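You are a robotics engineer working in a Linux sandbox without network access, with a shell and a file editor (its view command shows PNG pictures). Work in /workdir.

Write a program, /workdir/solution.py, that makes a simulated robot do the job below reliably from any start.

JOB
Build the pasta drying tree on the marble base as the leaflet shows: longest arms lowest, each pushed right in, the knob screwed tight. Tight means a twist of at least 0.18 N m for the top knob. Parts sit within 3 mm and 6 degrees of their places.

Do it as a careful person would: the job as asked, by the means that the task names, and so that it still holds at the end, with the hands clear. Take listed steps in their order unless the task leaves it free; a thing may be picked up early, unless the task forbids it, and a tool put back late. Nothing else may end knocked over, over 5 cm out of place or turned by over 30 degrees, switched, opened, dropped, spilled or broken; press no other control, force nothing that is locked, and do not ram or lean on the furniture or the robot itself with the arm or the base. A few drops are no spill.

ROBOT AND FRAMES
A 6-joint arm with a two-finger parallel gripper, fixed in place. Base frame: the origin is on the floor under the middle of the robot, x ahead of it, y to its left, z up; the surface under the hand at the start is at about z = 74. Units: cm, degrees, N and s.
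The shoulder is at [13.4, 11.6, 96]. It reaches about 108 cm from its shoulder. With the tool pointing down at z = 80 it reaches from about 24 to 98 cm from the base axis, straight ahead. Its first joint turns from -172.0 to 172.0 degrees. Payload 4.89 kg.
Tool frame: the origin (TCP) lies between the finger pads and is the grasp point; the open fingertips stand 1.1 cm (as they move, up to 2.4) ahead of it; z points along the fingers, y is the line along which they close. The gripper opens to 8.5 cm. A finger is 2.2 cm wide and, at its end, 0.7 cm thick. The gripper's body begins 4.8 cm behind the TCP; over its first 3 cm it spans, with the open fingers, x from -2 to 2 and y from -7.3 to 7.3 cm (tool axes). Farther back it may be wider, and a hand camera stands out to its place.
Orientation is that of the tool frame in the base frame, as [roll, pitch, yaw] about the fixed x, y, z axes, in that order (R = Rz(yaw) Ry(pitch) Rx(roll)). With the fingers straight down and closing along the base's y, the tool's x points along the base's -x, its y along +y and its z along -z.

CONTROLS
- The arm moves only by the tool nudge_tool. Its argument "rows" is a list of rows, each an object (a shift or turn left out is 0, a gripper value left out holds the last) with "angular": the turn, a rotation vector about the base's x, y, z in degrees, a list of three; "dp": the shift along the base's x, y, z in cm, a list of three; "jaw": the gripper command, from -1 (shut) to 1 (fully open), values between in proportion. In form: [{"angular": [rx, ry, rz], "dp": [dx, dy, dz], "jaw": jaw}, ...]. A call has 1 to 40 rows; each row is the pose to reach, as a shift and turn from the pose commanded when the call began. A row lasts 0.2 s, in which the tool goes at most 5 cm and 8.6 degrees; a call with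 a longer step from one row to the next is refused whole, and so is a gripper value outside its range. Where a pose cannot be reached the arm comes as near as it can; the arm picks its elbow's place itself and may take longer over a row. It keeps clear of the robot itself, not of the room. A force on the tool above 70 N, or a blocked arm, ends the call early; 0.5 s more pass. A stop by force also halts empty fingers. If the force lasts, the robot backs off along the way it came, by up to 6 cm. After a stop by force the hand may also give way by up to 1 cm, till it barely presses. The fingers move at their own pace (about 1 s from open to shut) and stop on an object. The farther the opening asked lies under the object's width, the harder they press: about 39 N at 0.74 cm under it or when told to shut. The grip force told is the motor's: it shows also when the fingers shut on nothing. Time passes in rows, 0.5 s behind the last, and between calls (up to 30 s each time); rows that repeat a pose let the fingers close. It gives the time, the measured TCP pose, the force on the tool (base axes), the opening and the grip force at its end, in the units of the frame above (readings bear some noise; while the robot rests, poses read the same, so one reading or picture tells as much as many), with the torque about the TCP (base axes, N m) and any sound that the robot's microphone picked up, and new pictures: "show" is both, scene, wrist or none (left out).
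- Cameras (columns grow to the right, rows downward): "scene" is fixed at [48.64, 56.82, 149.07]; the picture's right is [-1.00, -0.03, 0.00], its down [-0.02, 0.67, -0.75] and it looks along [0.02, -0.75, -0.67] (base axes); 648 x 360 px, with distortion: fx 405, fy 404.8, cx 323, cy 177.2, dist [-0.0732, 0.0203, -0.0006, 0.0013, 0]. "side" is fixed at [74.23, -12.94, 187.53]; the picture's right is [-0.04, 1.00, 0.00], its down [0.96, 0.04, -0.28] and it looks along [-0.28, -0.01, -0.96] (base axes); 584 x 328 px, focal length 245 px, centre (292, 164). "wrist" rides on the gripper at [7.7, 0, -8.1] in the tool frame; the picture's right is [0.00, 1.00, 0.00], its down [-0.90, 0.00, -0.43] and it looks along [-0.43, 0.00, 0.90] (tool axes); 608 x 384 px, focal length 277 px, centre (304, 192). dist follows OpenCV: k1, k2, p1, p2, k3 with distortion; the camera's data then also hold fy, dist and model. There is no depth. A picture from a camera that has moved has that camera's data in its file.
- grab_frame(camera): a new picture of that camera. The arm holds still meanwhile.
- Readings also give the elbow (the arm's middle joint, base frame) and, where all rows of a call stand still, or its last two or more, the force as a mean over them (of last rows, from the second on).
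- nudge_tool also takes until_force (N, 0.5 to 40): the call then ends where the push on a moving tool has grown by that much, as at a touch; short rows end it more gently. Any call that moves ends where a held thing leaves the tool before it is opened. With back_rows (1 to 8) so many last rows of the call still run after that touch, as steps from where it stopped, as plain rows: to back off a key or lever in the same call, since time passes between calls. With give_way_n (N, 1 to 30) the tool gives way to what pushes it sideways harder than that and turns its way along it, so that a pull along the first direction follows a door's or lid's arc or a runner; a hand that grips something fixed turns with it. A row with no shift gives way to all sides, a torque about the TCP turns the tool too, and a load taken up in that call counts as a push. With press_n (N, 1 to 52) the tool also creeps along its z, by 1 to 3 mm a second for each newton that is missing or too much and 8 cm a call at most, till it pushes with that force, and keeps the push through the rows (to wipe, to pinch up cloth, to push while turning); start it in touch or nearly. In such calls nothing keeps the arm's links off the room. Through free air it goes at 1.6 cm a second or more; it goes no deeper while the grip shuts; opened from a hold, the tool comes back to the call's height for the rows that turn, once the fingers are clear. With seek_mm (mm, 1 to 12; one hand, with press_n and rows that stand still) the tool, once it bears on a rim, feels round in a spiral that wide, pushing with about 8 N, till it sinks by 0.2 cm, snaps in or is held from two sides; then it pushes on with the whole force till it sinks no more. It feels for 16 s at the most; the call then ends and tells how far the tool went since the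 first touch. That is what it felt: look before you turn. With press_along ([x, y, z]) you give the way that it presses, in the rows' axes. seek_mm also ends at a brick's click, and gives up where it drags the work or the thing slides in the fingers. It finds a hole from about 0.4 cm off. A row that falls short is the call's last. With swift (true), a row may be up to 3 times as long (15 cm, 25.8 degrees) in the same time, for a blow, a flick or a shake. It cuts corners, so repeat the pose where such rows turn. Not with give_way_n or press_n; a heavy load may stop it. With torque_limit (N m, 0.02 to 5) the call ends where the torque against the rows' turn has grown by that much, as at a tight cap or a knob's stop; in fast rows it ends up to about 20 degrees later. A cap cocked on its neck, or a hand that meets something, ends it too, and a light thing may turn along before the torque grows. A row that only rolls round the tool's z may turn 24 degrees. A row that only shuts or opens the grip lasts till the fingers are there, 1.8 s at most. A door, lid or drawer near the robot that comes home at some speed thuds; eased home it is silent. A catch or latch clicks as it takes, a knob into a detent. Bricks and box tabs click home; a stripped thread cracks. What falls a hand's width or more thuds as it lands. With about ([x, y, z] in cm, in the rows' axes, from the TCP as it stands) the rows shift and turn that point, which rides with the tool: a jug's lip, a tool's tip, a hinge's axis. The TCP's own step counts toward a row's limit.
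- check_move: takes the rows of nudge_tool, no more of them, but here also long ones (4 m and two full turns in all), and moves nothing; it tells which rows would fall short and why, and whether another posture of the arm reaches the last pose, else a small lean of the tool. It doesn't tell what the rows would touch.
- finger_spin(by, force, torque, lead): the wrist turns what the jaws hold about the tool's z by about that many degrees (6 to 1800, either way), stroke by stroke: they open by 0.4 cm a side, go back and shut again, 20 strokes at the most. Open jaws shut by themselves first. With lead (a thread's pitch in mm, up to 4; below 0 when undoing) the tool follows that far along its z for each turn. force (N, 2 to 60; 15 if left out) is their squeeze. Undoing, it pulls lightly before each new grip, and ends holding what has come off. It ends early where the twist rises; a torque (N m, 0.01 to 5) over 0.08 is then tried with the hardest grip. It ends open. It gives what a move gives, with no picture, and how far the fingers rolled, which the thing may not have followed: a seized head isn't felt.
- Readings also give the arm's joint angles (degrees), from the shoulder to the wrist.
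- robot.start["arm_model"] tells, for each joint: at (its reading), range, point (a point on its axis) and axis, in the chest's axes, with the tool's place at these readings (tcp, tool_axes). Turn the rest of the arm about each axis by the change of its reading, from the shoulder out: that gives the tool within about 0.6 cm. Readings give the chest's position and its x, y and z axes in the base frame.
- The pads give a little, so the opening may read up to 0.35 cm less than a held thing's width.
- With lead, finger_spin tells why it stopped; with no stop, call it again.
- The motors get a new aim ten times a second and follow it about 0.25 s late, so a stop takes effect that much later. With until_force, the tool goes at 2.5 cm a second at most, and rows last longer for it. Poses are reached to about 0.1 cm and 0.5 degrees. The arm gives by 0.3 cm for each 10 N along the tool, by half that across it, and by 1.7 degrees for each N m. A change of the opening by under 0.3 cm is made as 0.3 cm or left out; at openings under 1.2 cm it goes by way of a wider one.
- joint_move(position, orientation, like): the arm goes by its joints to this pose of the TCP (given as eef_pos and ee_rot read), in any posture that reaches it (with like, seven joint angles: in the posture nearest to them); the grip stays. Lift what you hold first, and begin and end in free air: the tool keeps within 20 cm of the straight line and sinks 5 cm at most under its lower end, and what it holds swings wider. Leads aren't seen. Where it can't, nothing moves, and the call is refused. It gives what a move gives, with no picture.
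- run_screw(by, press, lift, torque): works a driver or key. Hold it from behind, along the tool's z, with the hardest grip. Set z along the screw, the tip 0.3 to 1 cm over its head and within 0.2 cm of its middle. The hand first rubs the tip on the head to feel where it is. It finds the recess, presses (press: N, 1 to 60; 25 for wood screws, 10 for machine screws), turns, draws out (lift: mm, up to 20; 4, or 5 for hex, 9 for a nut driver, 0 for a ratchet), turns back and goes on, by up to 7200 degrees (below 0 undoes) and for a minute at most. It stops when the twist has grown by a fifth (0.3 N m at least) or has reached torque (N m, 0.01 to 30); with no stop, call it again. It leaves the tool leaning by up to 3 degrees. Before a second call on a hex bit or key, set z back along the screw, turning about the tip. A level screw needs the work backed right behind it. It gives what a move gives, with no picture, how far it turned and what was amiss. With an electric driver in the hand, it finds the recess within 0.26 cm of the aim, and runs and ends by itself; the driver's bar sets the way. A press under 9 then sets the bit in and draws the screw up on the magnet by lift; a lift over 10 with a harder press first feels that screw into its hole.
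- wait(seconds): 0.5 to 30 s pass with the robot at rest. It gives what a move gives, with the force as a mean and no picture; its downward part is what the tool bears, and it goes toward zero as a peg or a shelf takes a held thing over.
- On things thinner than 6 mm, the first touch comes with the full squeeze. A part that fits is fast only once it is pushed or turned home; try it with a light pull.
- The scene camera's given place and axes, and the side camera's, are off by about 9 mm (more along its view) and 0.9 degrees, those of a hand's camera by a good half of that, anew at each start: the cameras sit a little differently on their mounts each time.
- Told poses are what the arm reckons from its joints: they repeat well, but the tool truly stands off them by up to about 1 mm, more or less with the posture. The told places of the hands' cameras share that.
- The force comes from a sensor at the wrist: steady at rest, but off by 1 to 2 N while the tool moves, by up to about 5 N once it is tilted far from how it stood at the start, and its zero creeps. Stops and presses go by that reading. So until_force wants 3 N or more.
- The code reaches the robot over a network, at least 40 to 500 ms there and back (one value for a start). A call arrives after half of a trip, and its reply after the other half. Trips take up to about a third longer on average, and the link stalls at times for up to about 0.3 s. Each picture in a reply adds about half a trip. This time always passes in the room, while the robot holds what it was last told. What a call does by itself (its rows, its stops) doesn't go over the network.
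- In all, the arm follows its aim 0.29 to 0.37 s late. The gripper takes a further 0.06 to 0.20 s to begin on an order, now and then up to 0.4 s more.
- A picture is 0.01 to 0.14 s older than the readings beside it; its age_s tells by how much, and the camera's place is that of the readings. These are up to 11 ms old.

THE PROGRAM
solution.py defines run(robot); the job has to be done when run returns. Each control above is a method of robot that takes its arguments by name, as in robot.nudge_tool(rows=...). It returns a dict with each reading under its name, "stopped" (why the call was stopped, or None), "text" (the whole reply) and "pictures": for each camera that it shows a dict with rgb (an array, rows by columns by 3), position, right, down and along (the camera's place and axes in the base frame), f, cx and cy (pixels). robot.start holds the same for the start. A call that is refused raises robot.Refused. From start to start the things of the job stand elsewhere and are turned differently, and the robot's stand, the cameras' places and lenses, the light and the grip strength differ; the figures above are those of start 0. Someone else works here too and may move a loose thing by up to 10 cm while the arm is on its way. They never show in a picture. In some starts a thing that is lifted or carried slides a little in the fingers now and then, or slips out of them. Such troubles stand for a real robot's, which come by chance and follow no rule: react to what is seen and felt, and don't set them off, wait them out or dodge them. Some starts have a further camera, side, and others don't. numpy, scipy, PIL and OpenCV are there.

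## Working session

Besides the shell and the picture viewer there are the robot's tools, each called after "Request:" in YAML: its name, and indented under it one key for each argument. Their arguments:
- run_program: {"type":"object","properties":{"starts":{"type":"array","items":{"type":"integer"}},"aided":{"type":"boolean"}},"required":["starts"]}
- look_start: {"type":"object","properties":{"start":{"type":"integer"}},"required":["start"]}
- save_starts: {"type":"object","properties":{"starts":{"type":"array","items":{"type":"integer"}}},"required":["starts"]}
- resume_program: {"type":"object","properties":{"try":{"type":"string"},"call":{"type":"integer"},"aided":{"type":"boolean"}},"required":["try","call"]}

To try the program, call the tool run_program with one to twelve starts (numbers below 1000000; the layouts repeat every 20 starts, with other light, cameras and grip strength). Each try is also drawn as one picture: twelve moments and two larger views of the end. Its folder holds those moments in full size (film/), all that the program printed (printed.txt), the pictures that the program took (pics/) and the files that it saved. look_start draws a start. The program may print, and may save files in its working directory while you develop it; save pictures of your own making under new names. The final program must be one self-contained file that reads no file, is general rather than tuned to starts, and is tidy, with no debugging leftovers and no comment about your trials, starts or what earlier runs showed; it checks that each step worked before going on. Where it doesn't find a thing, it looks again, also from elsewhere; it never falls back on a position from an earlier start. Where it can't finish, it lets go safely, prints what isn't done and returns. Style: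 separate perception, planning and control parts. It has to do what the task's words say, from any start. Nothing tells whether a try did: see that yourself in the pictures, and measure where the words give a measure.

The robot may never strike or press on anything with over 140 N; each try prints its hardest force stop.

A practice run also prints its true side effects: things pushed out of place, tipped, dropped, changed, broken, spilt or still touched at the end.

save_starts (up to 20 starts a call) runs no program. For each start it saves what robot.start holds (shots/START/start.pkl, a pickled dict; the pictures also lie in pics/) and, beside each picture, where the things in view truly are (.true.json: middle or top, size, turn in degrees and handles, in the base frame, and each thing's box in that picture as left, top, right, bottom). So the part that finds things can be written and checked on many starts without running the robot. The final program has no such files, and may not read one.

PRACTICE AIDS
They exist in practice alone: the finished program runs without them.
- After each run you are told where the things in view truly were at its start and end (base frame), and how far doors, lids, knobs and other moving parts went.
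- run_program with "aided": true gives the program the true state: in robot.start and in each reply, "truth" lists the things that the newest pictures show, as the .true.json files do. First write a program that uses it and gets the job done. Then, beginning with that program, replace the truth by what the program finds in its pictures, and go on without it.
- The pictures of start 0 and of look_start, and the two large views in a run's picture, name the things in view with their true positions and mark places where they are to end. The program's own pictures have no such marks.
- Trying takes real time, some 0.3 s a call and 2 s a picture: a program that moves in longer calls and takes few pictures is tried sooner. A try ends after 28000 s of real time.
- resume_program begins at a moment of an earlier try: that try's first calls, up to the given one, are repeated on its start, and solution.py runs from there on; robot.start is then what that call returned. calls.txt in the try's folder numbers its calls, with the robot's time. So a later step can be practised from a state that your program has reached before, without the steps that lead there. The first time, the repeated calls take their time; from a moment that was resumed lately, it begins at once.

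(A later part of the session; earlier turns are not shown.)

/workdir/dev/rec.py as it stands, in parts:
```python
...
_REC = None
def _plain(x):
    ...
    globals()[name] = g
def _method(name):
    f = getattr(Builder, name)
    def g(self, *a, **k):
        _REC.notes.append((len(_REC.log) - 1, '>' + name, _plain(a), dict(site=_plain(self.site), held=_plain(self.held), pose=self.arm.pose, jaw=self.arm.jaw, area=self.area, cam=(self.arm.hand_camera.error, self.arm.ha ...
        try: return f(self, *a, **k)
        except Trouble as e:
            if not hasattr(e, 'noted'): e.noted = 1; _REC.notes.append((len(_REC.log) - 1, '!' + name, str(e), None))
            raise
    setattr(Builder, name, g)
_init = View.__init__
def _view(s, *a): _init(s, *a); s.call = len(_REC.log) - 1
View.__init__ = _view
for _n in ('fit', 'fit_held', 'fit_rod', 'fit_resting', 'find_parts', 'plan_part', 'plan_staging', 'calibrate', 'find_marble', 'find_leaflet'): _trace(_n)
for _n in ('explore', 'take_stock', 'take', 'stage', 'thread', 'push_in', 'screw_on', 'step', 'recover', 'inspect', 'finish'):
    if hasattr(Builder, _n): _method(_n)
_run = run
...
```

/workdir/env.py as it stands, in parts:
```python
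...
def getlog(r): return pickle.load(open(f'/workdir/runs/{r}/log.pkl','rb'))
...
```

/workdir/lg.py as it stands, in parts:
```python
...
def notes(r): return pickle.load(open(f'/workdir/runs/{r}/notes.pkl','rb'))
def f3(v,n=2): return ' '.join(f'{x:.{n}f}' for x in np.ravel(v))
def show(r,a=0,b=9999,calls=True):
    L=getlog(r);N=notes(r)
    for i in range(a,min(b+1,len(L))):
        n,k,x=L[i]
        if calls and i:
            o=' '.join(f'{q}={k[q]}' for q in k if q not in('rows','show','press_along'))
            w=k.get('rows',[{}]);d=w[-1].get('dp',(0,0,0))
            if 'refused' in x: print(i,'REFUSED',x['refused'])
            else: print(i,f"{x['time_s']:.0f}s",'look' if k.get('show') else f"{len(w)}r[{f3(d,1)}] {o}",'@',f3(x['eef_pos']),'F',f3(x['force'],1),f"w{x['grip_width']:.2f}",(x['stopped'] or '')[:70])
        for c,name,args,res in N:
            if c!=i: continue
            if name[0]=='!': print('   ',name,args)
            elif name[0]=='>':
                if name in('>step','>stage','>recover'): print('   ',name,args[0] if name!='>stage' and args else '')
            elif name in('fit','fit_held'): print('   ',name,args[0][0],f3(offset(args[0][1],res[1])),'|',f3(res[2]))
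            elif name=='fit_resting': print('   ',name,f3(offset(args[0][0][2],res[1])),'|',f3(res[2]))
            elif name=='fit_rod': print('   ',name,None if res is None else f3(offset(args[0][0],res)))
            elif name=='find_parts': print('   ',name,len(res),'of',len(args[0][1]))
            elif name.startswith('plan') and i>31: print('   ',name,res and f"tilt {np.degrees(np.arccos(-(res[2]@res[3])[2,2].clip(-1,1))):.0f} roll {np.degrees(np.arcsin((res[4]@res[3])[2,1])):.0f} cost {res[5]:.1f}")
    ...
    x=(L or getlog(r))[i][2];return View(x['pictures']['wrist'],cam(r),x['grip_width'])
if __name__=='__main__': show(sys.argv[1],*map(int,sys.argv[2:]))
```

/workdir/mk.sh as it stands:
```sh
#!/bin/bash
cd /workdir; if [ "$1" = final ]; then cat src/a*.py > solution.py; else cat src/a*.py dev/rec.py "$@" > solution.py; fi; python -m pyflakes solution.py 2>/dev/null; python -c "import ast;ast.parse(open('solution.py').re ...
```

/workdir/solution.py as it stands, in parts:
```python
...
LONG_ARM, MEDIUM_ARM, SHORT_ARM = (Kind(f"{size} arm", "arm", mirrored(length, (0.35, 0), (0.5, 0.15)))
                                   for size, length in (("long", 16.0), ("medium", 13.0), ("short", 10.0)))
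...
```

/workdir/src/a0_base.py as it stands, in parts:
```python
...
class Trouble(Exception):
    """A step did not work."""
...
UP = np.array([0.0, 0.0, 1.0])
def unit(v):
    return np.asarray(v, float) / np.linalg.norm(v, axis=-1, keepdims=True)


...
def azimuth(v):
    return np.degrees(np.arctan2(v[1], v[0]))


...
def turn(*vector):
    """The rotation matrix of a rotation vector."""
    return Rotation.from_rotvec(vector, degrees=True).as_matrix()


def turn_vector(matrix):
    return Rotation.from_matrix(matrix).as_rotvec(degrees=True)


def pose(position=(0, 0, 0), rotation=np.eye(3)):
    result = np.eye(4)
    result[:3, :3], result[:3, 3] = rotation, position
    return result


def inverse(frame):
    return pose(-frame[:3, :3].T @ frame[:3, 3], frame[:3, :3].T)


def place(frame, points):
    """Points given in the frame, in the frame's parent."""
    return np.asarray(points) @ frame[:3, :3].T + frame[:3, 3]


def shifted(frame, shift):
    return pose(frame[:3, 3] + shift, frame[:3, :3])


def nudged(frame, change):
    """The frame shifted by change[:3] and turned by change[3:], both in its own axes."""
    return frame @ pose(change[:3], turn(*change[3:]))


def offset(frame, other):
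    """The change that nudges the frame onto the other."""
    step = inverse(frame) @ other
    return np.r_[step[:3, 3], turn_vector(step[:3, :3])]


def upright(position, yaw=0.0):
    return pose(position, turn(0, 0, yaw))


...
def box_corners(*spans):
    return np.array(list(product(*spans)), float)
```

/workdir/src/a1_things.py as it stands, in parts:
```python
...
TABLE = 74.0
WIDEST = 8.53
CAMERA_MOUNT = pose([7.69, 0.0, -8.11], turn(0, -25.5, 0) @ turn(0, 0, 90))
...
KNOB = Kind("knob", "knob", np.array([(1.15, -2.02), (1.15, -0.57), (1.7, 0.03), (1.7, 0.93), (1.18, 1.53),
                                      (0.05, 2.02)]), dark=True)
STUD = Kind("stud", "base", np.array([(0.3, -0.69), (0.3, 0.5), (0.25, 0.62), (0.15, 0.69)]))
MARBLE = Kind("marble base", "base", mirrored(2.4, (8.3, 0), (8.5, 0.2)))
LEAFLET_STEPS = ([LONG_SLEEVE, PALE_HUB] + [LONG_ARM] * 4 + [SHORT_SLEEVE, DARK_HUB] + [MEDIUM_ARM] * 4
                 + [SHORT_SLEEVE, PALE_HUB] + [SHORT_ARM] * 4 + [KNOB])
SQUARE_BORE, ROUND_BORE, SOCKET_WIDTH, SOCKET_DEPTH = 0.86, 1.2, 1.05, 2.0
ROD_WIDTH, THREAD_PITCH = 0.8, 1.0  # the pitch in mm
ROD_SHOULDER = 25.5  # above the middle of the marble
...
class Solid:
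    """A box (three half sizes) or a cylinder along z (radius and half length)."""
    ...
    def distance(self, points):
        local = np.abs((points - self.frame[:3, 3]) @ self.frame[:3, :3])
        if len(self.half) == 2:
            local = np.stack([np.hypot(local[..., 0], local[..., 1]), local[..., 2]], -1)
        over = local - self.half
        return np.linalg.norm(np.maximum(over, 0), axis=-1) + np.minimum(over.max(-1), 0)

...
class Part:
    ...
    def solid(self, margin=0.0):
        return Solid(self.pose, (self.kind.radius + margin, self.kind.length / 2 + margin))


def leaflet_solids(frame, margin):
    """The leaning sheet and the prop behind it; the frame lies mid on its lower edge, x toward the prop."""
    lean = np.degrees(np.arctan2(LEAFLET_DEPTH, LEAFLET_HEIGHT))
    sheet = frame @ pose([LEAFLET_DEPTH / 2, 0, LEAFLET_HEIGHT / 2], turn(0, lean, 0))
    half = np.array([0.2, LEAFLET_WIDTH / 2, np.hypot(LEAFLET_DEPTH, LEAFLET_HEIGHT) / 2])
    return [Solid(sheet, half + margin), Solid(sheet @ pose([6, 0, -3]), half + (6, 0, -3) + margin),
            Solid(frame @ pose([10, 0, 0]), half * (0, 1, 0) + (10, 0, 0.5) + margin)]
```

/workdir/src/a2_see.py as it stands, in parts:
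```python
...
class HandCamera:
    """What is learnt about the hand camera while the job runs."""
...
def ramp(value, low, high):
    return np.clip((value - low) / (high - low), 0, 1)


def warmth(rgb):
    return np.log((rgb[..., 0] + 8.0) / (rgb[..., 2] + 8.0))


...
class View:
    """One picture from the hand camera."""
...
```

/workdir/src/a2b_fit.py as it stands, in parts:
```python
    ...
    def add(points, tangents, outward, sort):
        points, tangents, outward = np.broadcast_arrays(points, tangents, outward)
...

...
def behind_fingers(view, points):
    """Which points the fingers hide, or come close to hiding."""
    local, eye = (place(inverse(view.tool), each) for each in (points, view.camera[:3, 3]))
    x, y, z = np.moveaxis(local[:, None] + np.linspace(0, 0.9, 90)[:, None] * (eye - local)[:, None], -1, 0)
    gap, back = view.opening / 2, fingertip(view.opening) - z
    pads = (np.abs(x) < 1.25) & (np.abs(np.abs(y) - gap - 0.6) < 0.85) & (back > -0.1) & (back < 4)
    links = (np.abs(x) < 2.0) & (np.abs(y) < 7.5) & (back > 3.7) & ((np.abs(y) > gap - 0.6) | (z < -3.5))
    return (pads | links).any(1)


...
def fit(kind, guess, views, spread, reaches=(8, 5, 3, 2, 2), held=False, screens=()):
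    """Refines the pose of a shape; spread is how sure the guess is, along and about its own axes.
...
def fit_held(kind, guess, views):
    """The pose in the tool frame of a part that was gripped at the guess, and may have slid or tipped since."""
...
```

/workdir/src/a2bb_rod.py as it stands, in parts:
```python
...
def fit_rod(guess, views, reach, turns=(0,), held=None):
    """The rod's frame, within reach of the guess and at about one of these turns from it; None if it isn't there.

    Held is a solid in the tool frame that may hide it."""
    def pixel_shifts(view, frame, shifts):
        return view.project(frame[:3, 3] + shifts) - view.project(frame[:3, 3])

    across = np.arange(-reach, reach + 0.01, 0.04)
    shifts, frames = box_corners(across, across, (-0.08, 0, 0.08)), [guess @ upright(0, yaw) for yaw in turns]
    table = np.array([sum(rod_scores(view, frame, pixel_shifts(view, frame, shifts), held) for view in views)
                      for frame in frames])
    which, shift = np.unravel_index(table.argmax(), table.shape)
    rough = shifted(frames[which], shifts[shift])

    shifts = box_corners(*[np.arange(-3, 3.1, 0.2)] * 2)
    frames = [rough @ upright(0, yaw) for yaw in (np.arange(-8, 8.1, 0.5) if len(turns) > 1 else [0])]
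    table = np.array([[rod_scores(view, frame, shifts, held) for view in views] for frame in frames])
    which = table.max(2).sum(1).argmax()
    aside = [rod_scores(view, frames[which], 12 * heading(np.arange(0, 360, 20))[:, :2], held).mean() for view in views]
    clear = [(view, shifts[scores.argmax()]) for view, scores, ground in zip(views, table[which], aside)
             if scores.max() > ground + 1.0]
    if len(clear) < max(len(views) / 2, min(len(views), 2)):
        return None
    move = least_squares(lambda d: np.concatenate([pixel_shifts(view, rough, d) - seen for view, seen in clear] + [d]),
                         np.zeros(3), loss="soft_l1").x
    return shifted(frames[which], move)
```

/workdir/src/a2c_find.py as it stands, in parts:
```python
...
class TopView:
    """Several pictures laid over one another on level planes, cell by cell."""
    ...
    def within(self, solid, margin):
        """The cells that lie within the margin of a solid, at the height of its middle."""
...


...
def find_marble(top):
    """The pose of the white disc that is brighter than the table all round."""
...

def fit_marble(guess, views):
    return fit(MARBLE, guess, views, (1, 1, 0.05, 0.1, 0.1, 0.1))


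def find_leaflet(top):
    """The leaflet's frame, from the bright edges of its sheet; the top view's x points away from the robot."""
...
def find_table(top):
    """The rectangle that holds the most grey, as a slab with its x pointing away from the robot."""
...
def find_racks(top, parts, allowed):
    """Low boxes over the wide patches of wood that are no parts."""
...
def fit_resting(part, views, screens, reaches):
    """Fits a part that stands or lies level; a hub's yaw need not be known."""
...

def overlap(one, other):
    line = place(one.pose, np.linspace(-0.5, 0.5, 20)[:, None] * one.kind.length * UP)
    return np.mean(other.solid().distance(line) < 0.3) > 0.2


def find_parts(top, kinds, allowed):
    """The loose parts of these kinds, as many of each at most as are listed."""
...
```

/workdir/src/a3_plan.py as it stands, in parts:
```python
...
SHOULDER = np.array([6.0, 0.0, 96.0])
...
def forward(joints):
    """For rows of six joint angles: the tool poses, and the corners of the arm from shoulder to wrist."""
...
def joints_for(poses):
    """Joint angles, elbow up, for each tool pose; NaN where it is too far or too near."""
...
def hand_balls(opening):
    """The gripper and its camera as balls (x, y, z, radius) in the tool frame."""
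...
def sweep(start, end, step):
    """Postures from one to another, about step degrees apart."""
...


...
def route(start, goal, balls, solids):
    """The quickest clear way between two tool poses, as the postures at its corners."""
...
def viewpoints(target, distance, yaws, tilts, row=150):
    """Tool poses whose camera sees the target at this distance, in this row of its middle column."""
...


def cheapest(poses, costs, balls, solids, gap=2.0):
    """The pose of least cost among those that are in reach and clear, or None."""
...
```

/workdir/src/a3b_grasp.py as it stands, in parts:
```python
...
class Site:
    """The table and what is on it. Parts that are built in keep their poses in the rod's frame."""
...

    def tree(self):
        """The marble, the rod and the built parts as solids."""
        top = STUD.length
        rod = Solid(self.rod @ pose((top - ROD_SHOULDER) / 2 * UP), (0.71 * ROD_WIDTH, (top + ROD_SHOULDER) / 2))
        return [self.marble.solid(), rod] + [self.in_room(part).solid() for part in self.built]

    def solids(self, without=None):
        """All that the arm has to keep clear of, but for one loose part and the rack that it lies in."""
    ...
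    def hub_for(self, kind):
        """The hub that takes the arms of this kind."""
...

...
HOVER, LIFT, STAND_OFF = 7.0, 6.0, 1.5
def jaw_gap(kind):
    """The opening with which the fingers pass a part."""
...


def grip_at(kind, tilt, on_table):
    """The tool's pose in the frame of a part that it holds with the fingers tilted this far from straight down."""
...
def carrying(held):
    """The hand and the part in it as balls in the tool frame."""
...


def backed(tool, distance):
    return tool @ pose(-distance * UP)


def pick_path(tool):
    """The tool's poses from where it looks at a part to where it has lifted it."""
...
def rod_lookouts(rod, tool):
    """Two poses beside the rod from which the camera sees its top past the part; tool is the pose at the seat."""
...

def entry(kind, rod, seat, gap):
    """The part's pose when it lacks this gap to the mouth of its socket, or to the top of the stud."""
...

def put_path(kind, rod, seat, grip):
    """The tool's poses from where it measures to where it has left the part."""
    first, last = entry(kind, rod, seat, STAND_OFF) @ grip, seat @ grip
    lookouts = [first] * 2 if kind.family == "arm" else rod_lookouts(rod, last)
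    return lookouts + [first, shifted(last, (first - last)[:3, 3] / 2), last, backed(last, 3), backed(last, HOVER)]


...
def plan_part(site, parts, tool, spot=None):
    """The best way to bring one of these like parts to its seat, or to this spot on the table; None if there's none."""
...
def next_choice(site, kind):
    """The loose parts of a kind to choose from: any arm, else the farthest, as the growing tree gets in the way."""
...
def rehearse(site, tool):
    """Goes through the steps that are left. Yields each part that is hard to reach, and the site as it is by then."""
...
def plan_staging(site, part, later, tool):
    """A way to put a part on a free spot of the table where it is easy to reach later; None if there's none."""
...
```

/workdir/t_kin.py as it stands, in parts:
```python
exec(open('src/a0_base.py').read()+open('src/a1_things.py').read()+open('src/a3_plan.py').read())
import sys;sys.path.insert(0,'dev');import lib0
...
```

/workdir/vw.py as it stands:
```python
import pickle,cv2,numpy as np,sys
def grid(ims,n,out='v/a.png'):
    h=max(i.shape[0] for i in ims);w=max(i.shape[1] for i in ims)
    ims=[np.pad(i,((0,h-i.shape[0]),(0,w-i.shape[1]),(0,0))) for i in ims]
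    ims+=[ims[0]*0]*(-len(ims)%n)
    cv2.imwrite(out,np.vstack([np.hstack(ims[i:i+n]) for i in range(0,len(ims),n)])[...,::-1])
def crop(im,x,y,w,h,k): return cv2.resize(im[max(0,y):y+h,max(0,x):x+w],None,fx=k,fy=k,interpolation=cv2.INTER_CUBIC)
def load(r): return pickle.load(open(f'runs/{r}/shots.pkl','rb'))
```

```bash
cd /workdir && cat > src/a4_control.py <<'E'


# ======================================================================================
# Control: moves, the gripper and pictures.
# ======================================================================================

class Arm:
    """Drives the robot, and keeps track of where its tool is and what it holds."""

    def __init__(self, robot):
        self.robot = robot
        self.reply = robot.start
        self.pose, self.looks = self.measured(), 0  # as commanded, and the pictures since it was last in doubt
        self.jaw = WIDEST
        self.held = None  # the part in the hand, with its pose in the tool frame
        self.hand_camera = HandCamera()

    def measured(self):
        return pose(self.reply["eef_pos"], Rotation.from_euler("xyz", self.reply["ee_rot"], degrees=True).as_matrix())

    @property
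    def opening(self):
        return self.reply["grip_width"]

    @property
    def load(self):
        """The pose of the held part."""
        return self.pose @ self.held.pose

    def tool_for(self, frame):
        """The tool's pose that brings the held part to this pose."""
        return frame @ inverse(self.held.pose)

    def balls(self):
        return carrying(self.held) if self.held else np.r_[hand_balls(self.opening), hand_balls(self.jaw)]

    def call(self, control, **arguments):
        try:
            self.reply = control(**arguments)
        except self.robot.Refused as refusal:
            raise Trouble(f"the robot refused a call: {refusal}") from refusal

    def resume(self):
        """Takes the pose over from the readings, after a call that chose its own end."""
        self.pose, self.looks = self.measured(), 0

    def send(self, poses, **options):
        """Runs one row for each pose. Returns whether a touch ended the move."""
        while poses:
            rows = []
            for each in poses[:40]:
                swing = turn_vector(each[:3, :3] @ self.pose[:3, :3].T)
                if np.linalg.norm(swing) > 165:
                    break
                rows.append({"dp": (each - self.pose)[:3, 3].tolist(), "angular": swing.tolist(),
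                             "jaw": float(np.clip(2 * self.jaw / WIDEST - 1, -1, 1))})
            self.call(self.robot.nudge_tool, rows=rows, **options)
            self.pose, poses = poses[len(rows) - 1], poses[len(rows):]
            miss, stopped = offset(self.pose, self.measured()), self.reply["stopped"]
            if stopped or np.linalg.norm(miss[:3]) > 1.0 or np.linalg.norm(miss[3:]) > 3.0:
                self.resume()
                self.check_grip()
                if not options:
                    raise Trouble(stopped or "the arm fell short of its aim")
                return True
        return False

    def move(self, *goals, step=3.0, **options):
        """Goes straight from goal to goal, by at most step for each row."""
        poses, last = [], self.pose
        for goal in goals:
            change = offset(last, goal)
            count = int(max(np.linalg.norm(change[:3]) / step, np.linalg.norm(change[3:]) / 6.0)) + 1
            poses += [nudged(last, change * (i + 1) / count) for i in range(count)]
            last = goal
        return self.send(poses, **options)

    def go(self, goal, solids):
        """Takes the tool to a pose by a way that is clear of the solids, with a short halt at each corner."""
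        corners, poses = route(self.pose, goal, self.balls(), solids), [self.pose]
        for start, end in zip(corners, corners[1:]):
            if np.abs(end - start).max() < 0.01:
                continue
            way = forward(sweep(start, end, 0.4))[0]
            for here, onward in zip(way, way[1:]):
                change = offset(poses[-1], onward)
                if np.linalg.norm(change[:3]) > 4.8 or np.linalg.norm(change[3:]) > 8.3:
                    poses.append(here)
            poses += [way[-1]] * 2
        self.send(poses[1:])

    def seek(self, force):
        """Feels round for a hole straight below, and pushes what is held into it."""
        self.send([self.pose] * 2, press_n=force, press_along=[0, 0, -1], seek_mm=2)
        self.resume()

    def spin(self, degrees, torque):
        """Screws what lies between the fingers further down, and lets go of it. Returns the robot's account."""
        self.call(self.robot.finger_spin, by=degrees, force=20, torque=torque, lead=THREAD_PITCH)
        self.jaw, self.held = self.opening, None
        self.resume()
        return self.reply["text"]

    def grip(self, part):
        """Shuts the fingers on a part, whose pose is given in the room."""
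        self.jaw = 0.0
        self.send([self.pose])
        self.held = Part(part.kind, inverse(self.pose) @ part.pose)
        self.check_grip()

    def check_grip(self):
        if self.held and not 1.3 * self.held.kind.radius < self.opening < 2 * self.held.kind.radius + 0.3:
            name, self.held = self.held.kind.name, None
            raise Trouble(f"the {name} is not in the hand")

    def release(self, kind):
        """Opens the fingers and draws them back from a part of this kind."""
        self.jaw, self.held = jaw_gap(kind), None
        self.send([self.pose])
        self.move(backed(self.pose, 2), backed(self.pose, HOVER), step=1.5)

    def look(self):
        """A picture from the hand camera, once the arm has settled."""
        self.call(self.robot.nudge_tool, rows=[{}], show="wrist")
        view = View(self.reply["pictures"]["wrist"], self.hand_camera, self.opening)
        self.looks += 1
        self.pose = nudged(self.pose, offset(self.pose, view.tool) / min(self.looks, 5))
        self.check_grip()
        return view
E
cat > src/a5_job.py <<'E'


# ======================================================================================
# The job
# ======================================================================================

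class Scout:
    """Looks round with the hand camera and finds out where everything is."""

    def __init__(self, arm, scene_camera):
        self.arm = arm
        self.site = None
        self.rounds = 0
        self.first_views = []  # kept for calibrating the camera, as long as nothing has been moved
        eye, sight = np.array(scene_camera["position"]), np.array(scene_camera["along"])
        middle = eye + sight * (TABLE - eye[2]) / sight[2]
        self.area = upright(middle, azimuth(middle - SHOULDER))  # the fixed camera is aimed at the table

    def airspace(self, height):
        """The room below this height over the table, where anything may stand."""
        ahead = self.area[:3, 0]
        return Solid(upright(SHOULDER * (1, 1, 0) + 140 * ahead, azimuth(ahead)), (100, 200, height))

    def overview(self):
        """Pictures of the whole table from above, each time from other places."""
        arm, views = self.arm, []
        self.rounds += 1
        arm.jaw = WIDEST
        known, high = self.site.solids() if self.site else [], [self.airspace(103)]
        tilts, yaws = np.arange(-20, 56, 5), np.arange(0, 360, 10)
        side = np.sign(place(inverse(self.area), arm.pose[:3, 3])[1])
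        for i, along in enumerate((48, 36, 22, 8, -8, -22, -36, -48)):
            spot = place(self.area, (14 if (i + self.rounds) % 2 else -8, side * along, 0))
            poses = viewpoints(spot, 50, yaws, tilts)
            twist = joints_for(poses)[:, 5] + 100 * side * np.sign(along)
            goal = cheapest(poses, np.abs(np.tile(tilts, len(yaws)) - 17) + 0.15 * np.abs(twist), arm.balls(),
                            known + high)
            if goal is not None:
                arm.go(goal, known + high if views or not known else known)
                views.append(arm.look())
        return views

    def close_ups(self, shoulder):
        """Pictures of the top of the rod from all round."""
        arm, views = self.arm, []
        for yaw in azimuth(SHOULDER - shoulder) + np.arange(135, -141, -55):
            goal = cheapest(viewpoints(shoulder, 10, [yaw], [-20], 110), [0], arm.balls(), [self.airspace(103)], -1.5)
            if goal is not None:
                arm.go(goal, [self.airspace(101)])
                views.append(arm.look())
        arm.move(shifted(arm.pose, 4 * UP))
        return views

    def calibrate(self, views):
        """Learns the camera's place and colour cast, until the site is known."""
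        if not self.site:
            self.first_views += views
            greys = [warmth(view.smooth[60:230:4, 200:400:4]) for view in self.first_views[:8]]
            self.arm.hand_camera.cast = float(np.median(greys))
            self.arm.hand_camera.error = calibrate(self.first_views)

    def find_rod(self, top, views):
        """The rod's frame, or None. Adds the pictures that it takes to the views."""
        site = self.site
        if site:
            found = fit_marble(site.marble.pose, views, site.tree()[1:])
            if found.outer > 0.4 and np.linalg.norm(offset(site.marble.pose, found.pose)[:2]) < 0.25:
                return site.rod
        marble = find_marble(top)
        if marble is None:
            return None
        close = self.close_ups(fit_marble(marble, views).pose[:3, 3] + ROD_SHOULDER * UP)
        views += close
        self.calibrate(close)
        middle = fit_marble(marble, views).pose[:2, 3]
        guess = upright((*middle, TABLE + MARBLE.length / 2 + ROD_SHOULDER), azimuth(site.rod[:3, 0]) if site else 0)
        return fit_rod(guess, close, 0.5, range(-45, 45, 5))

    def explore(self):
        """Finds the table, the leaflet, the rod and the loose parts."""
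        if not self.site:
            self.arm.move(shifted(self.arm.pose, max(TABLE + 40 - self.arm.pose[2, 3], 0) * UP))
        views = self.overview()
        self.calibrate(views)
        top = TopView(list(views), self.area, (50, 85))
        leaflet, rod = find_leaflet(top), self.find_rod(top, views)
        if rod is None or leaflet is None and not self.site:
            raise Trouble("the marble base with its rod, or the leaflet, was not found")
        if not self.site:
            self.site = Site(find_table(top), leaflet, rod)
            self.area = shifted(self.site.table.frame, self.site.table.half[2] * UP)
        self.site.rod, self.site.leaflet = rod, self.site.leaflet if leaflet is None else leaflet
        if not self.take_stock(views):
            self.take_stock(views + self.overview())

    def take_stock(self, views):
        """Finds the loose parts and the racks. Returns whether all parts are there."""
        site, kinds = self.site, self.site.to_do()
        top = TopView(views, self.area, np.add(site.table.half[:2], 4), site.screens())
        allowed = top.within(Solid(self.area, site.table.half), -1.0)
        site.loose = find_parts(top, kinds, allowed)
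        site.racks = find_racks(top, site.loose, allowed)
        return len(site.loose) == len(kinds)


class Builder:
    """Builds the tree step by step."""

    PATIENCE = 8  # setbacks in a row, without a part built in between
    TIGHT = 0.26  # N m

    def __init__(self, robot):
        self.arm = Arm(robot)
        self.scout = Scout(self.arm, robot.start["pictures"]["scene"])
        self.origin = None  # where the held part was taken from

    @property
    def site(self):
        return self.scout.site

    def go(self, goal):
        self.arm.go(goal, self.site.solids())

    # ---- Taking and leaving parts ----

    def close_on(self, part, tool):
        """Comes in from the pose where the part was looked at, and grips it."""
        arm = self.arm
        arm.move(backed(tool, HOVER / 2))
        if arm.move(tool, step=0.5, until_force=7):
            if offset(tool, arm.pose)[2] < -0.3:
                arm.move(backed(tool, HOVER))
                raise Trouble(f"the fingers met something on their way to the {part.kind.name}")
            arm.move(backed(arm.pose, 0.1))
        arm.grip(part)

    def take(self, plan, replan):
        """Looks at the part from close by, grips it and lifts it. Returns the plan that it came to."""
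        arm, part = self.arm, plan.part
        arm.jaw = jaw_gap(part.kind)
        for _ in range(3):
            self.go(backed(plan.pick @ plan.grip, HOVER))
            found = fit_resting(part, [arm.look()], self.site.screens(), (10, 6, 4, 2, 2))
            if found.outer < 0.6:
                raise Trouble(f"the {part.kind.name} is not where it was")
            change = offset(part.pose, found.pose)
            plan.pick, part.pose = found.pose @ inverse(part.pose) @ plan.pick, found.pose
            if np.linalg.norm(change[:3]) < 0.8 and np.linalg.norm(change[3:]) < 4:
                break
            plan = replan(part)
            if plan is None:
                raise Trouble(f"the {part.kind.name} is out of reach")
        self.close_on(Part(part.kind, plan.pick), plan.pick @ plan.grip)
        self.origin = plan.pick
        self.site.loose.remove(part)
        arm.move(shifted(arm.pose, 2 * UP), shifted(arm.pose, LIFT * UP), step=1.5)
        return plan

    def measure_held(self, views):
        held = self.arm.held
        found = fit_held(held.kind, held.pose, views)
        if found.outer > 0.4:
            held.pose = found.pose

    def put_down(self, spot):
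        """Lowers the held part onto a spot until it rests there."""
        arm, kind = self.arm, self.arm.held.kind
        self.go(shifted(arm.tool_for(spot), LIFT * UP))
        self.measure_held([arm.look()])
        arm.move(shifted(arm.tool_for(spot), 1.5 * UP))
        arm.move(shifted(arm.tool_for(spot), -0.1 * UP), step=0.12, until_force=4)
        arm.release(kind)
        self.site.loose.append(Part(kind, spot))

    def bring_within_reach(self):
        """Moves the parts that could not be taken straight to their seats when their turn comes."""
        site, arm = self.site, self.arm
        for part, later in rehearse(site, arm.pose):
            plan = plan_staging(site, part, later, arm.pose)
            if plan:
                self.put_down(self.take(plan, lambda seen: plan_staging(site, seen, later, arm.pose)).put)

    # ---- Sleeves, hubs and the knob. A seat is a pose in the rod's frame. ----

    def over_stud(self, seat):
        """Measures the rod and the held part against each other, and sets the part just over the stud."""
        site, arm, kind = self.site, self.arm, self.arm.held.kind
        views = []
        for lookout in rod_lookouts(site.rod, arm.tool_for(site.rod @ seat)):
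            self.go(lookout)
            views.append(arm.look())
        self.measure_held(views)
        rod = fit_rod(site.rod, views, 0.5, held=arm.held.solid(0.1))
        if rod is None:
            raise Trouble("the rod is not where it was")
        site.rod = rod
        above = arm.tool_for(entry(kind, rod, rod @ seat, STAND_OFF))
        arm.move(shifted(arm.pose, (above - arm.pose)[2, 3] * UP), above, above)
        arm.move(shifted(above, (0.5 - STAND_OFF) * UP))

    def onto_rod(self, seat):
        """Lowers the held sleeve or hub past the rod's shoulder."""
        arm = self.arm
        for _ in range(3):
            self.over_stud(seat)
            start = arm.pose
            through = shifted(start, -(STUD.length + 1.5) * UP)
            if arm.move(through, step=0.12, until_force=4):
                arm.seek(8)
            if arm.pose[2, 3] < through[2, 3] + 0.4:
                return
            arm.move(shifted(arm.pose, (start[2, 3] + STAND_OFF - arm.pose[2, 3]) * UP), step=0.5)
        raise Trouble(f"the {arm.held.kind.name} does not go onto the rod")

    def thread(self, seat):
        """Slides the held sleeve or hub down the rod."""
        site, arm, kind = self.site, self.arm, self.arm.held.kind
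        self.onto_rod(seat)
        top, sink = arm.pose, (arm.load - site.rod @ seat)[2, 3]
        try:
            arm.move(shifted(top, min(0.6 - sink, 0) * UP), step=0.5, until_force=9)
            arm.move(shifted(top, -(sink + 0.4) * UP), step=0.1, until_force=4)
        except Trouble:
            if arm.held:  # a part that slips out here slides down by itself
                raise
        arm.release(kind)
        found = fit(kind, site.rod @ seat, [arm.look()], (0.05, 0.05, 0.1, 0.1, 0.1, 3), screens=site.tree()[1:])
        change = offset(site.rod @ seat, found.pose)
        if found.outer < 0.4 or abs(change[2]) > 0.3:
            raise Trouble(f"the {kind.name} does not sit where it belongs")
        site.built.append(Part(kind, seat @ upright(0, change[5])))

    def screw_on(self, seat):
        """Sets the knob on the stud and screws it tight."""
        site, arm = self.site, self.arm
        self.over_stud(seat)
        arm.move(shifted(arm.pose, -1.3 * UP), step=0.08, until_force=4)
        arm.look()
        for _ in range(3):
            arm.spin(1800, self.TIGHT)
            arm.look()
        arm.release(KNOB)
        arm.look()
        site.built.append(Part(KNOB, seat))

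    # ---- Arms ----

    def measure_socket(self, seat):
        """Measures the held arm, then the hub from in front of the socket. Returns the seat's pose in the room."""
        site, arm, kind = self.site, self.arm, self.arm.held.kind
        hub, views = site.hub_for(kind), []
        self.go(tip_lookout(site, site.rod @ seat, arm.held))
        views.append(arm.look())
        self.measure_held(views)
        self.go(arm.tool_for(entry(kind, site.rod, site.rod @ seat, STAND_OFF)))
        views.append(arm.look())
        screens = site.tree(hub)[1:] + [Part(kind, view.tool @ arm.held.pose).solid(0.1) for view in views]
        found = fit(hub.kind, site.rod @ hub.pose, views, (0.1, 0.1, 0.08, 0.2, 0.2, 2), screens=screens)
        if found.outer < 0.5:
            raise Trouble(f"the {hub.kind.name} is not where it was")
        return found.pose @ inverse(hub.pose) @ seat

    def push(self, aim):
        """Pushes the held arm along its axis toward this pose, until it meets something. Returns what it lacks."""
        arm = self.arm
        arm.move(arm.tool_for(backed(aim, -0.5)), step=0.1, until_force=3)
        return -offset(aim, arm.load)[2]

    def push_in(self, seat):
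        """Sets the held arm into its socket."""
        site, arm, kind = self.site, self.arm, self.arm.held.kind
        for up, aside in (0, 0), (0, 0), (0.17, 0), (-0.17, 0), (0, 0.17), (0, -0.17), (0.35, 0), (-0.35, 0):
            aim = self.measure_socket(seat)
            aim = shifted(aim, up * UP + aside * np.cross(UP, aim[:3, 2]))
            arm.move(arm.tool_for(entry(kind, site.rod, aim, 0.5)))
            lack = self.push(aim)
            if lack < SOCKET_DEPTH - 0.8:
                site.built.append(Part(kind, seat))
                grip = inverse(arm.held.pose)
                arm.release(kind)
                return self.push_home(site.built[-1], grip)
            arm.held.pose = backed(arm.held.pose, np.clip(SOCKET_DEPTH - lack, -0.7, 0.7))
            arm.move(arm.tool_for(entry(kind, site.rod, aim, STAND_OFF)), step=0.5)
        raise Trouble(f"the {kind.name} does not go into its socket")

    def push_home(self, part, grip):
        """Checks from above that an arm is right in; if not, takes it anew with this grip and pushes on."""
        site, arm = self.site, self.arm
        for _ in range(4):
            seat, found = fit_in_socket(site, part, [arm.look()])
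            if found.outer < 0.4:
                site.built.remove(part)
                raise Trouble(f"the {part.kind.name} is not in its socket")
            lack = -offset(seat, found.pose)[2]
            if lack < 0.15:
                return
            self.close_on(Part(part.kind, found.pose), found.pose @ grip)
            arm.move(arm.tool_for(backed(seat, lack)), step=0.2)
            self.push(seat)
            arm.release(part.kind)
        raise Trouble(f"the {part.kind.name} does not go right in")

    # ---- The whole ----

    def step(self, kind):
        """Fetches a part of this kind and builds it in."""
        site, arm = self.site, self.arm
        parts = next_choice(site, kind)
        plan = parts and plan_part(site, parts, arm.pose)
        if not plan:
            raise Trouble(f"no {kind.name} was found within reach")
        plan = self.take(plan, lambda seen: plan_part(site, [seen], arm.pose))
        build_in = self.push_in if kind.family == "arm" else self.screw_on if kind is KNOB else self.thread
        build_in(inverse(site.rod) @ plan.put)

    def to_do(self):
        return self.site.to_do() if self.site else LEAFLET_STEPS

    def build(self):
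        """Returns whether the tree is complete."""
        setbacks = []
        while setbacks.count(len(self.to_do())) < self.PATIENCE:
            try:
                if self.arm.held:
                    self.put_down(self.origin)
                self.scout.explore()
                self.bring_within_reach()
                while self.to_do():
                    self.step(self.to_do()[0])
                return True
            except Trouble as trouble:
                print(f"Setback: {trouble}. Looking again.")
                setbacks.append(len(self.to_do()))
        return False


def run(robot):
    Builder(robot).build()
E
python - <<'E'
def sub(f,a,b):
    s=open(f).read();assert s.count(a)==1,(f,a);open(f,'w').write(s.replace(a,b))
sub('src/a2c_find.py','''def fit_marble(guess, views):
    return fit(MARBLE, guess, views, (1, 1, 0.05, 0.1, 0.1, 0.1))''','''def fit_marble(guess, views, screens=()):
    return fit(MARBLE, guess, views, (1, 1, 0.05, 0.1, 0.1, 0.1), screens=screens)''')
sub('src/a2c_find.py','''def overlap(one, other):''','''def fit_in_socket(site, part, views):
    """For an arm that is built in: its seat in the room as the hub is seen to stand, and the arm's own fit."""
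    hub = site.hub_for(part.kind)
    found = fit(hub.kind, site.rod @ hub.pose, views, (0.1, 0.1, 0.05, 0.2, 0.2, 0.5), screens=site.tree(hub)[1:])
    seat = found.pose @ inverse(hub.pose) @ part.pose
    mouth = place(seat, (part.kind.length / 2 - SOCKET_DEPTH) * UP)
    sagging = pose(mouth, turn(*DROOP * np.cross(seat[:3, 2], UP))) @ pose(-mouth) @ seat
    fits = [fit(part.kind, backed(sagging, lack), views, (0.1, 0.2, 0.3, 2, 0.7, 0.1), (6, 4, 3, 2, 2),
                screens=site.tree(part)[1:]) for lack in (0, 0.5, 1.0, 1.4)]
    return seat, max(fits, key=lambda each: round(each.overall, 1))


def overlap(one, other):''')
sub('src/a1_things.py','''ROD_WIDTH, THREAD''','''DROOP = 3.0  # of an arm in its socket
ROD_WIDTH, THREAD''')
sub('src/a2bb_rod.py','''    return shifted(frames[which], move)''','''    return shifted(frames[which], move * (1, 1, 0) + (guess - rough)[2, 3] * UP)''')
f='src/a3b_grasp.py'
sub(f,'''    def tree(self):
        """The marble, the rod and the built parts as solids."""''','''    def tree(self, without=None):
        """The marble, the rod and the built parts, but for one, as solids."""''')
sub(f,'for part in self.built]\n\n    def solids','for part in self.built if part is not without]\n\n    def solids')
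sub(f,'''def backed(tool, distance):
    return tool @ pose(-distance * UP)


''','')
sub('src/a0_base.py','''def nudged(''','''def backed(frame, distance):
    """The frame drawn back along its own z."""
    return frame @ pose(-distance * UP)


def nudged(''')
sub(f,'''def put_path(''','''def tip_lookout(site, seat, held):
    """A tool pose near the socket from which the held arm's tip shows against something other than wood."""
    aside = np.cross(UP, seat[:3, 2])
    moves = box_corners((1.5, 3, 5, 7, 9), (0, 2.5, -2.5, 4, -4, 6, -6), (0, 2))
    frames = np.array([shifted(backed(seat, SOCKET_DEPTH + gap), side * aside + rise * UP) for gap, side, rise in moves])
    tools = frames @ inverse(held.pose)
    tips, eyes = frames[:, :3] @ (0, 0, held.kind.length / 2, 1), tools[:, :3] @ CAMERA_MOUNT[:, 3]
    sight = tips + np.linspace(0, 45, 90)[:, None, None] * unit(tips - eyes)
    wood = site.tree()[1:] + site.racks + [part.solid() for part in site.loose] + leaflet_solids(site.leaflet, 0)
    room = np.min([solid.distance(sight).min(0) for solid in wood], 0)
    off_table = site.table.distance(sight).min(0) > 0
    costs = 30 * ramp(room, 1.6, 0.3) + 15 * off_table + np.linalg.norm(moves, axis=1)
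    best = cheapest(tools, costs, carrying(held), site.solids(), 1.0)
    return tools[0] if best is None else best


def put_path(''')
E
cat > t.py <<'E'
from lg import *
K={k.name:k for k in LEAFLET_STEPS}
def mksite(d):
    s=Site(Solid(*d['table'][1:]),d['leaflet'],d['rod']);s.loose=[Part(K[p[1]],p[2]) for p in d['loose']];s.built=[Part(K[p[1]],p[2]) for p in d['built']];s.racks=[Solid(*r[1:]) for r in d['racks']];return s
for r in ('016_start4','016_start7'):
    L=getlog(r);N=notes(r)
    for x in N:
        if x[1]=='>step':
            s=mksite(x[3]['site']);i=x[0]
            if s.built and s.built[-1].kind.family=='arm':
                t0=time.time();seat,f=fit_in_socket(s,s.built[-1],[view(r,i,L)]);print(i,f3(offset(seat,f.pose)),f3(f.support),time.time()-t0)
                T=[t for t in L[i][2]['truth'] if 'long arm'==t['name']];t=min(T,key=lambda t:np.linalg.norm(np.array(t['centre'])-f.pose[:3,3]));print('   ',f.pose[:3,3],t['centre'],t['foot_top_z'])
            elif s.built:
                p=s.built.pop();f=fit(p.kind,s.rod@p.pose,[view(r,i,L)],(0.05, 0.05, 0.1, 0.1, 0.1, 3), screens=s.tree()[1:]);print(i,p.kind.name,f3(offset(s.rod@p.pose,f.pose)),f3(f.support))
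E
python t.py
```

```text
63 long sleeve -0.03 0.01 -0.06 -0.01 0.01 -0.00 nan 0.99 0.87
81 pale hub -0.01 -0.00 -0.02 0.01 0.00 -0.19 nan 0.88 1.00
102 -0.31 0.08 0.01 0.66 2.98 -0.02 0.90 nan nan 0.06751108169555664
    [ 58.537 -25.347  87.225] [58.6, -25.3, 87.2] [86.2, 88.2]
115 -0.31 0.12 -0.03 0.58 3.00 -0.02 0.87 1.00 nan 0.06892061233520508
    [ 51.55  -35.518  87.236] [51.6, -35.6, 87.2] [86.1, 88.3]
136 -0.31 0.16 -0.08 0.95 2.94 -0.02 0.93 1.00 nan 0.07052183151245117
    [ 48.187 -18.213  87.216] [48.1, -18.3, 87.4] [86.5, 88.2]
51 long sleeve -0.00 -0.01 -0.01 0.01 -0.02 -0.00 nan 0.96 0.86
71 pale hub -0.03 0.02 -0.04 -0.00 0.00 0.00 nan 0.90 nan
84 -0.30 0.03 0.02 0.51 2.89 -0.01 0.87 1.00 nan 0.06635832786560059
    [ 58.263 -39.724  87.334] [58.3, -39.8, 87.2] [86.1, 88.2]
97 -0.31 -0.13 0.02 -0.78 2.92 0.02 0.90 1.00 nan 0.06772780418395996
    [ 51.452 -29.466  87.315] [51.5, -29.4, 87.2] [86.1, 88.2]
110 -0.30 -0.12 0.05 -0.77 2.88 0.02 0.78 1.00 nan 0.06949114799499512
    [ 47.836 -46.707  87.338] [47.8, -46.7, 87.4] [86.5, 88.2]
123 -0.31 -0.17 -0.05 -0.88 2.91 0.02 0.96 0.91 nan 0.07219338417053223
    [ 40.956 -36.167  87.314] [41.1, -36.2, 87.3] [86.5, 88.2]
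```

```bash
cd /workdir && cat > t.py <<'E'
from env import *
for tilt in (55,45,33,22,11,0):
    g=grip_at(LONG_ARM,tilt,False);T=backed(g,HOVER);o=[]
    for p in ([-0.7,0,-8.0],[-.2,0,-8.0],[0,0,8.8]):
        l=place(inverse(T@CAMERA_MOUNT),p);o.append(192+277*l[1]/l[2])
    print(tilt,np.round(o))
E
python t.py
```

```text
55 [325. 324. 101.]
45 [321. 322.  86.]
33 [311. 313.  69.]
22 [299. 302.  55.]
11 [286. 290.  44.]
0 [273. 277.  37.]
```

```bash
cd /workdir && sed -i 's/| (z < -3.5))/| (z < -3.9))/' src/a2b_fit.py && python - <<'E'
s=open('dev/rec.py').read()
a=s.index('def _method');b=s.index('_init = View')
s=s[:a]+'''def _method(cls, name):
    f = getattr(cls, name)
    def g(self, *a, **k):
        sc = getattr(self, 'scout', self); arm = self.arm
        _REC.notes.append((len(_REC.log) - 1, '>' + name, _plain(a), dict(site=_plain(sc.site), held=_plain(arm.held), pose=arm.pose, jaw=arm.jaw, area=sc.area, cam=(arm.hand_camera.error, arm.hand_camera.cast), origin=getattr(self, 'origin', None))))
        try: return f(self, *a, **k)
        except Trouble as e:
            if not hasattr(e, 'noted'): e.noted = 1; _REC.notes.append((len(_REC.log) - 1, '!' + name, str(e), None))
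            raise
    setattr(cls, name, g)
_K = {k.name: k for k in LEAFLET_STEPS}
def _site(d):
    s=Site(Solid(*d['table'][1:]),d['leaflet'],d['rod']);s.loose=[Part(_K[p[1]],p[2]) for p in d['loose']];s.built=[Part(_K[p[1]],p[2]) for p in d['built']];s.racks=[Solid(*r[1:]) for r in d['racks']];return s
def _restore(robot, blob):
    import base64
    d = pickle.loads(base64.b64decode(blob)); robot.start = dict(robot.start, pictures={'scene': dict(position=[0, 0, 150], along=[.6, 0, -.8])})
    b = Builder(robot); b.scout.site = _site(d['site']); b.scout.area = d['area']; b.arm.pose = d['pose']; b.arm.jaw = d['jaw']; b.origin = d.get('origin')
    b.arm.held = d['held'] and Part(_K[d['held'][1]], d['held'][2]); b.arm.hand_camera.error, b.arm.hand_camera.cast = d['cam']
    return b
'''+s[b:]
s=s.replace('''for _n in ('explore', 'take_stock', 'take', 'stage', 'thread', 'push_in', 'screw_on', 'step', 'recover', 'inspect', 'finish'):
    if hasattr(Builder, _n): _method(_n)''','''for _n in ('explore', 'take_stock', 'take', 'put_down', 'thread', 'push_in', 'screw_on', 'step', 'inspect', 'finish', 'push_home', 'bring_within_reach'):
    for _c in (Builder, Scout):
        if hasattr(_c, _n): _method(_c, _n)''').replace("'find_marble', 'find_leaflet')","'find_marble', 'find_leaflet', 'fit_in_socket')")
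open('dev/rec.py','w').write(s)
s=open('lg.py').read()
s=s.replace("if name in('>step','>stage','>recover'): print('   ',name,args[0] if name!='>stage' and args else '')","if name in('>step','>explore','>inspect'): print('   ',name,args[0] if args else '')")
s=s.replace("            elif name=='fit_resting'","            elif name=='fit_in_socket': print('   ',name,f3(offset(res[0],res[1][1])),'|',f3(res[1][2]))\n            elif name=='fit_resting'")
s=s.replace("if __name__","""K={k.name:k for k in LEAFLET_STEPS}
def mksite(d):
    s=Site(Solid(*d['table'][1:]),d['leaflet'],d['rod']);s.loose=[Part(K[p[1]],p[2]) for p in d['loose']];s.built=[Part(K[p[1]],p[2]) for p in d['built']];s.racks=[Solid(*r[1:]) for r in d['racks']];return s
def blob(r,call,name='>step'):
    import base64
    x=[x for x in notes(r) if x[1]==name and x[0]==call][0];return f"_BLOB={base64.b64encode(pickle.dumps(x[3])).decode()!r}\\n_ARGS={base64.b64encode(pickle.dumps(x[2])).decode()!r}\\n"
if __name__""")
open('lg.py','w').write(s)
E
python -c "
from lg import *
print([(x[0],x[2]) for x in notes('016_start7') if x[1]=='>step'])
open('dev/x.py','w').write(blob('016_start7',123)+'''
def experiment(robot):
    b=_restore(robot,_BLOB)
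    while b.to_do(): b.step(b.to_do()[0])
''')"; ./mk.sh dev/x.py; sed -n '120,126p' runs/016_start7/calls.txt | cut -c1-200
```

```text
[(32, ['long sleeve']), (51, ['pale hub']), (71, ['long arm']), (84, ['long arm']), (97, ['long arm']), (110, ['long arm']), (123, ['short sleeve'])]
120 300.9 s nudge_tool
121 302.2 s nudge_tool
122 304.2 s nudge_tool
123 305.2 s nudge_tool
124 308.3 s nudge_tool
125 309.2 s nudge_tool
```

Request:
resume_program:
  try: "016_start7"
  call: 123
  aided: true

```text
start 7: the program ran to its end; ended at 401 s after 43 calls; force stops 0; side effects: none; picture: runs/018_start7/film.png
truly, at the start (base frame, cm): marble base middle [49.6, -38.1, 88.0], turned 33.0 degrees; long sleeve middle [30.0, -75.1, 79.0], turned 71.0 degrees; pale hub middle [68.7, -23.8, 75.2], turned -95.0 degrees; long arm middle [83.3, -3.1, 76.1], turned -37.0 degrees; long arm middle [32.6, -48.2, 76.1], turned -40.0 degrees; long arm middle [75.5, -13.2, 76.1], turned -37.0 degrees; long arm middle [28.6, -53.2, 76.1], turned -40.0 degrees; short sleeve middle [35.9, -65.6, 75.8], turned -156.0 degrees; dark hub middle [68.3, -50.0, 75.2], turned 41.0 degrees; medium arm middle [79.4, -8.2, 76.1], turned -37.0 degrees; medium arm middle [24.5, -58.1, 76.1], turned -40.0 degrees; medium arm middle [34.7, -45.8, 76.1], turned -40.0 degrees; medium arm middle [77.5, -10.7, 76.1], turned -37.0 degrees; short sleeve middle [17.4, -63.5, 75.8], turned 151.0 degrees; pale hub middle [82.2, -43.1, 75.2], turned 46.0 degrees; short arm middle [73.6, -15.8, 76.1], turned -37.0 degrees
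truly, at the end (base frame, cm): marble base middle [49.6, -38.1, 88.0], turned 33.0 degrees; long sleeve middle [49.7, -38.0, 81.4], turned 128.0 degrees; pale hub middle [68.7, -23.8, 75.2], turned -95.0 degrees; long arm middle [51.5, -29.4, 87.3], turned -102.0 degrees; long arm middle [58.3, -39.7, 87.3], turned -11.0 degrees; long arm middle [41.1, -36.1, 87.3], turned 168.0 degrees; long arm middle [47.8, -46.6, 87.3], turned -102.0 degrees; short sleeve middle [49.6, -38.1, 90.6], turned -158.0 degrees; dark hub middle [49.6, -38.1, 93.6], turned 124.0 degrees; medium arm middle [79.4, -8.2, 76.1], turned -37.0 degrees; medium arm middle [24.4, -58.1, 76.1], turned -40.0 degrees; medium arm middle [34.6, -45.7, 76.1], turned -40.0 degrees; medium arm middle [77.4, -10.7, 76.1], turned -37.0 degrees; short sleeve middle [17.4, -63.5, 75.8], turned 151.0 degrees; pale hub middle [49.7, -38.0, 87.6], turned 168.0 degrees; short arm middle [73.5, -15.8, 76.1], turned -37.0 degrees
ted(arm.pose, 2 * UP), shifted(arm.pose, LIFT * UP), step=1.5)
    ~~~~~~~~^^^^^^^^^^^^^^^^^^^^^^^^^^^^^^^^^^^^^^^^^^^^^^^^^^^^^^^^^^^^^^^^^^^
  File "solution.py", line 1279, in move
    return self.send(poses, **options)
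           ~~~~~~~~~^^^^^^^^^^^^^^^^^^
  File "solution.py", line 1265, in send
    self.check_grip()
    ~~~~~~~~~~~~~~~^^
  File "solution.py", line 1317, in check_grip
    raise Trouble(f"the {name} is not in the hand")
<run_path>.Trouble: the medium arm is not in the hand
```

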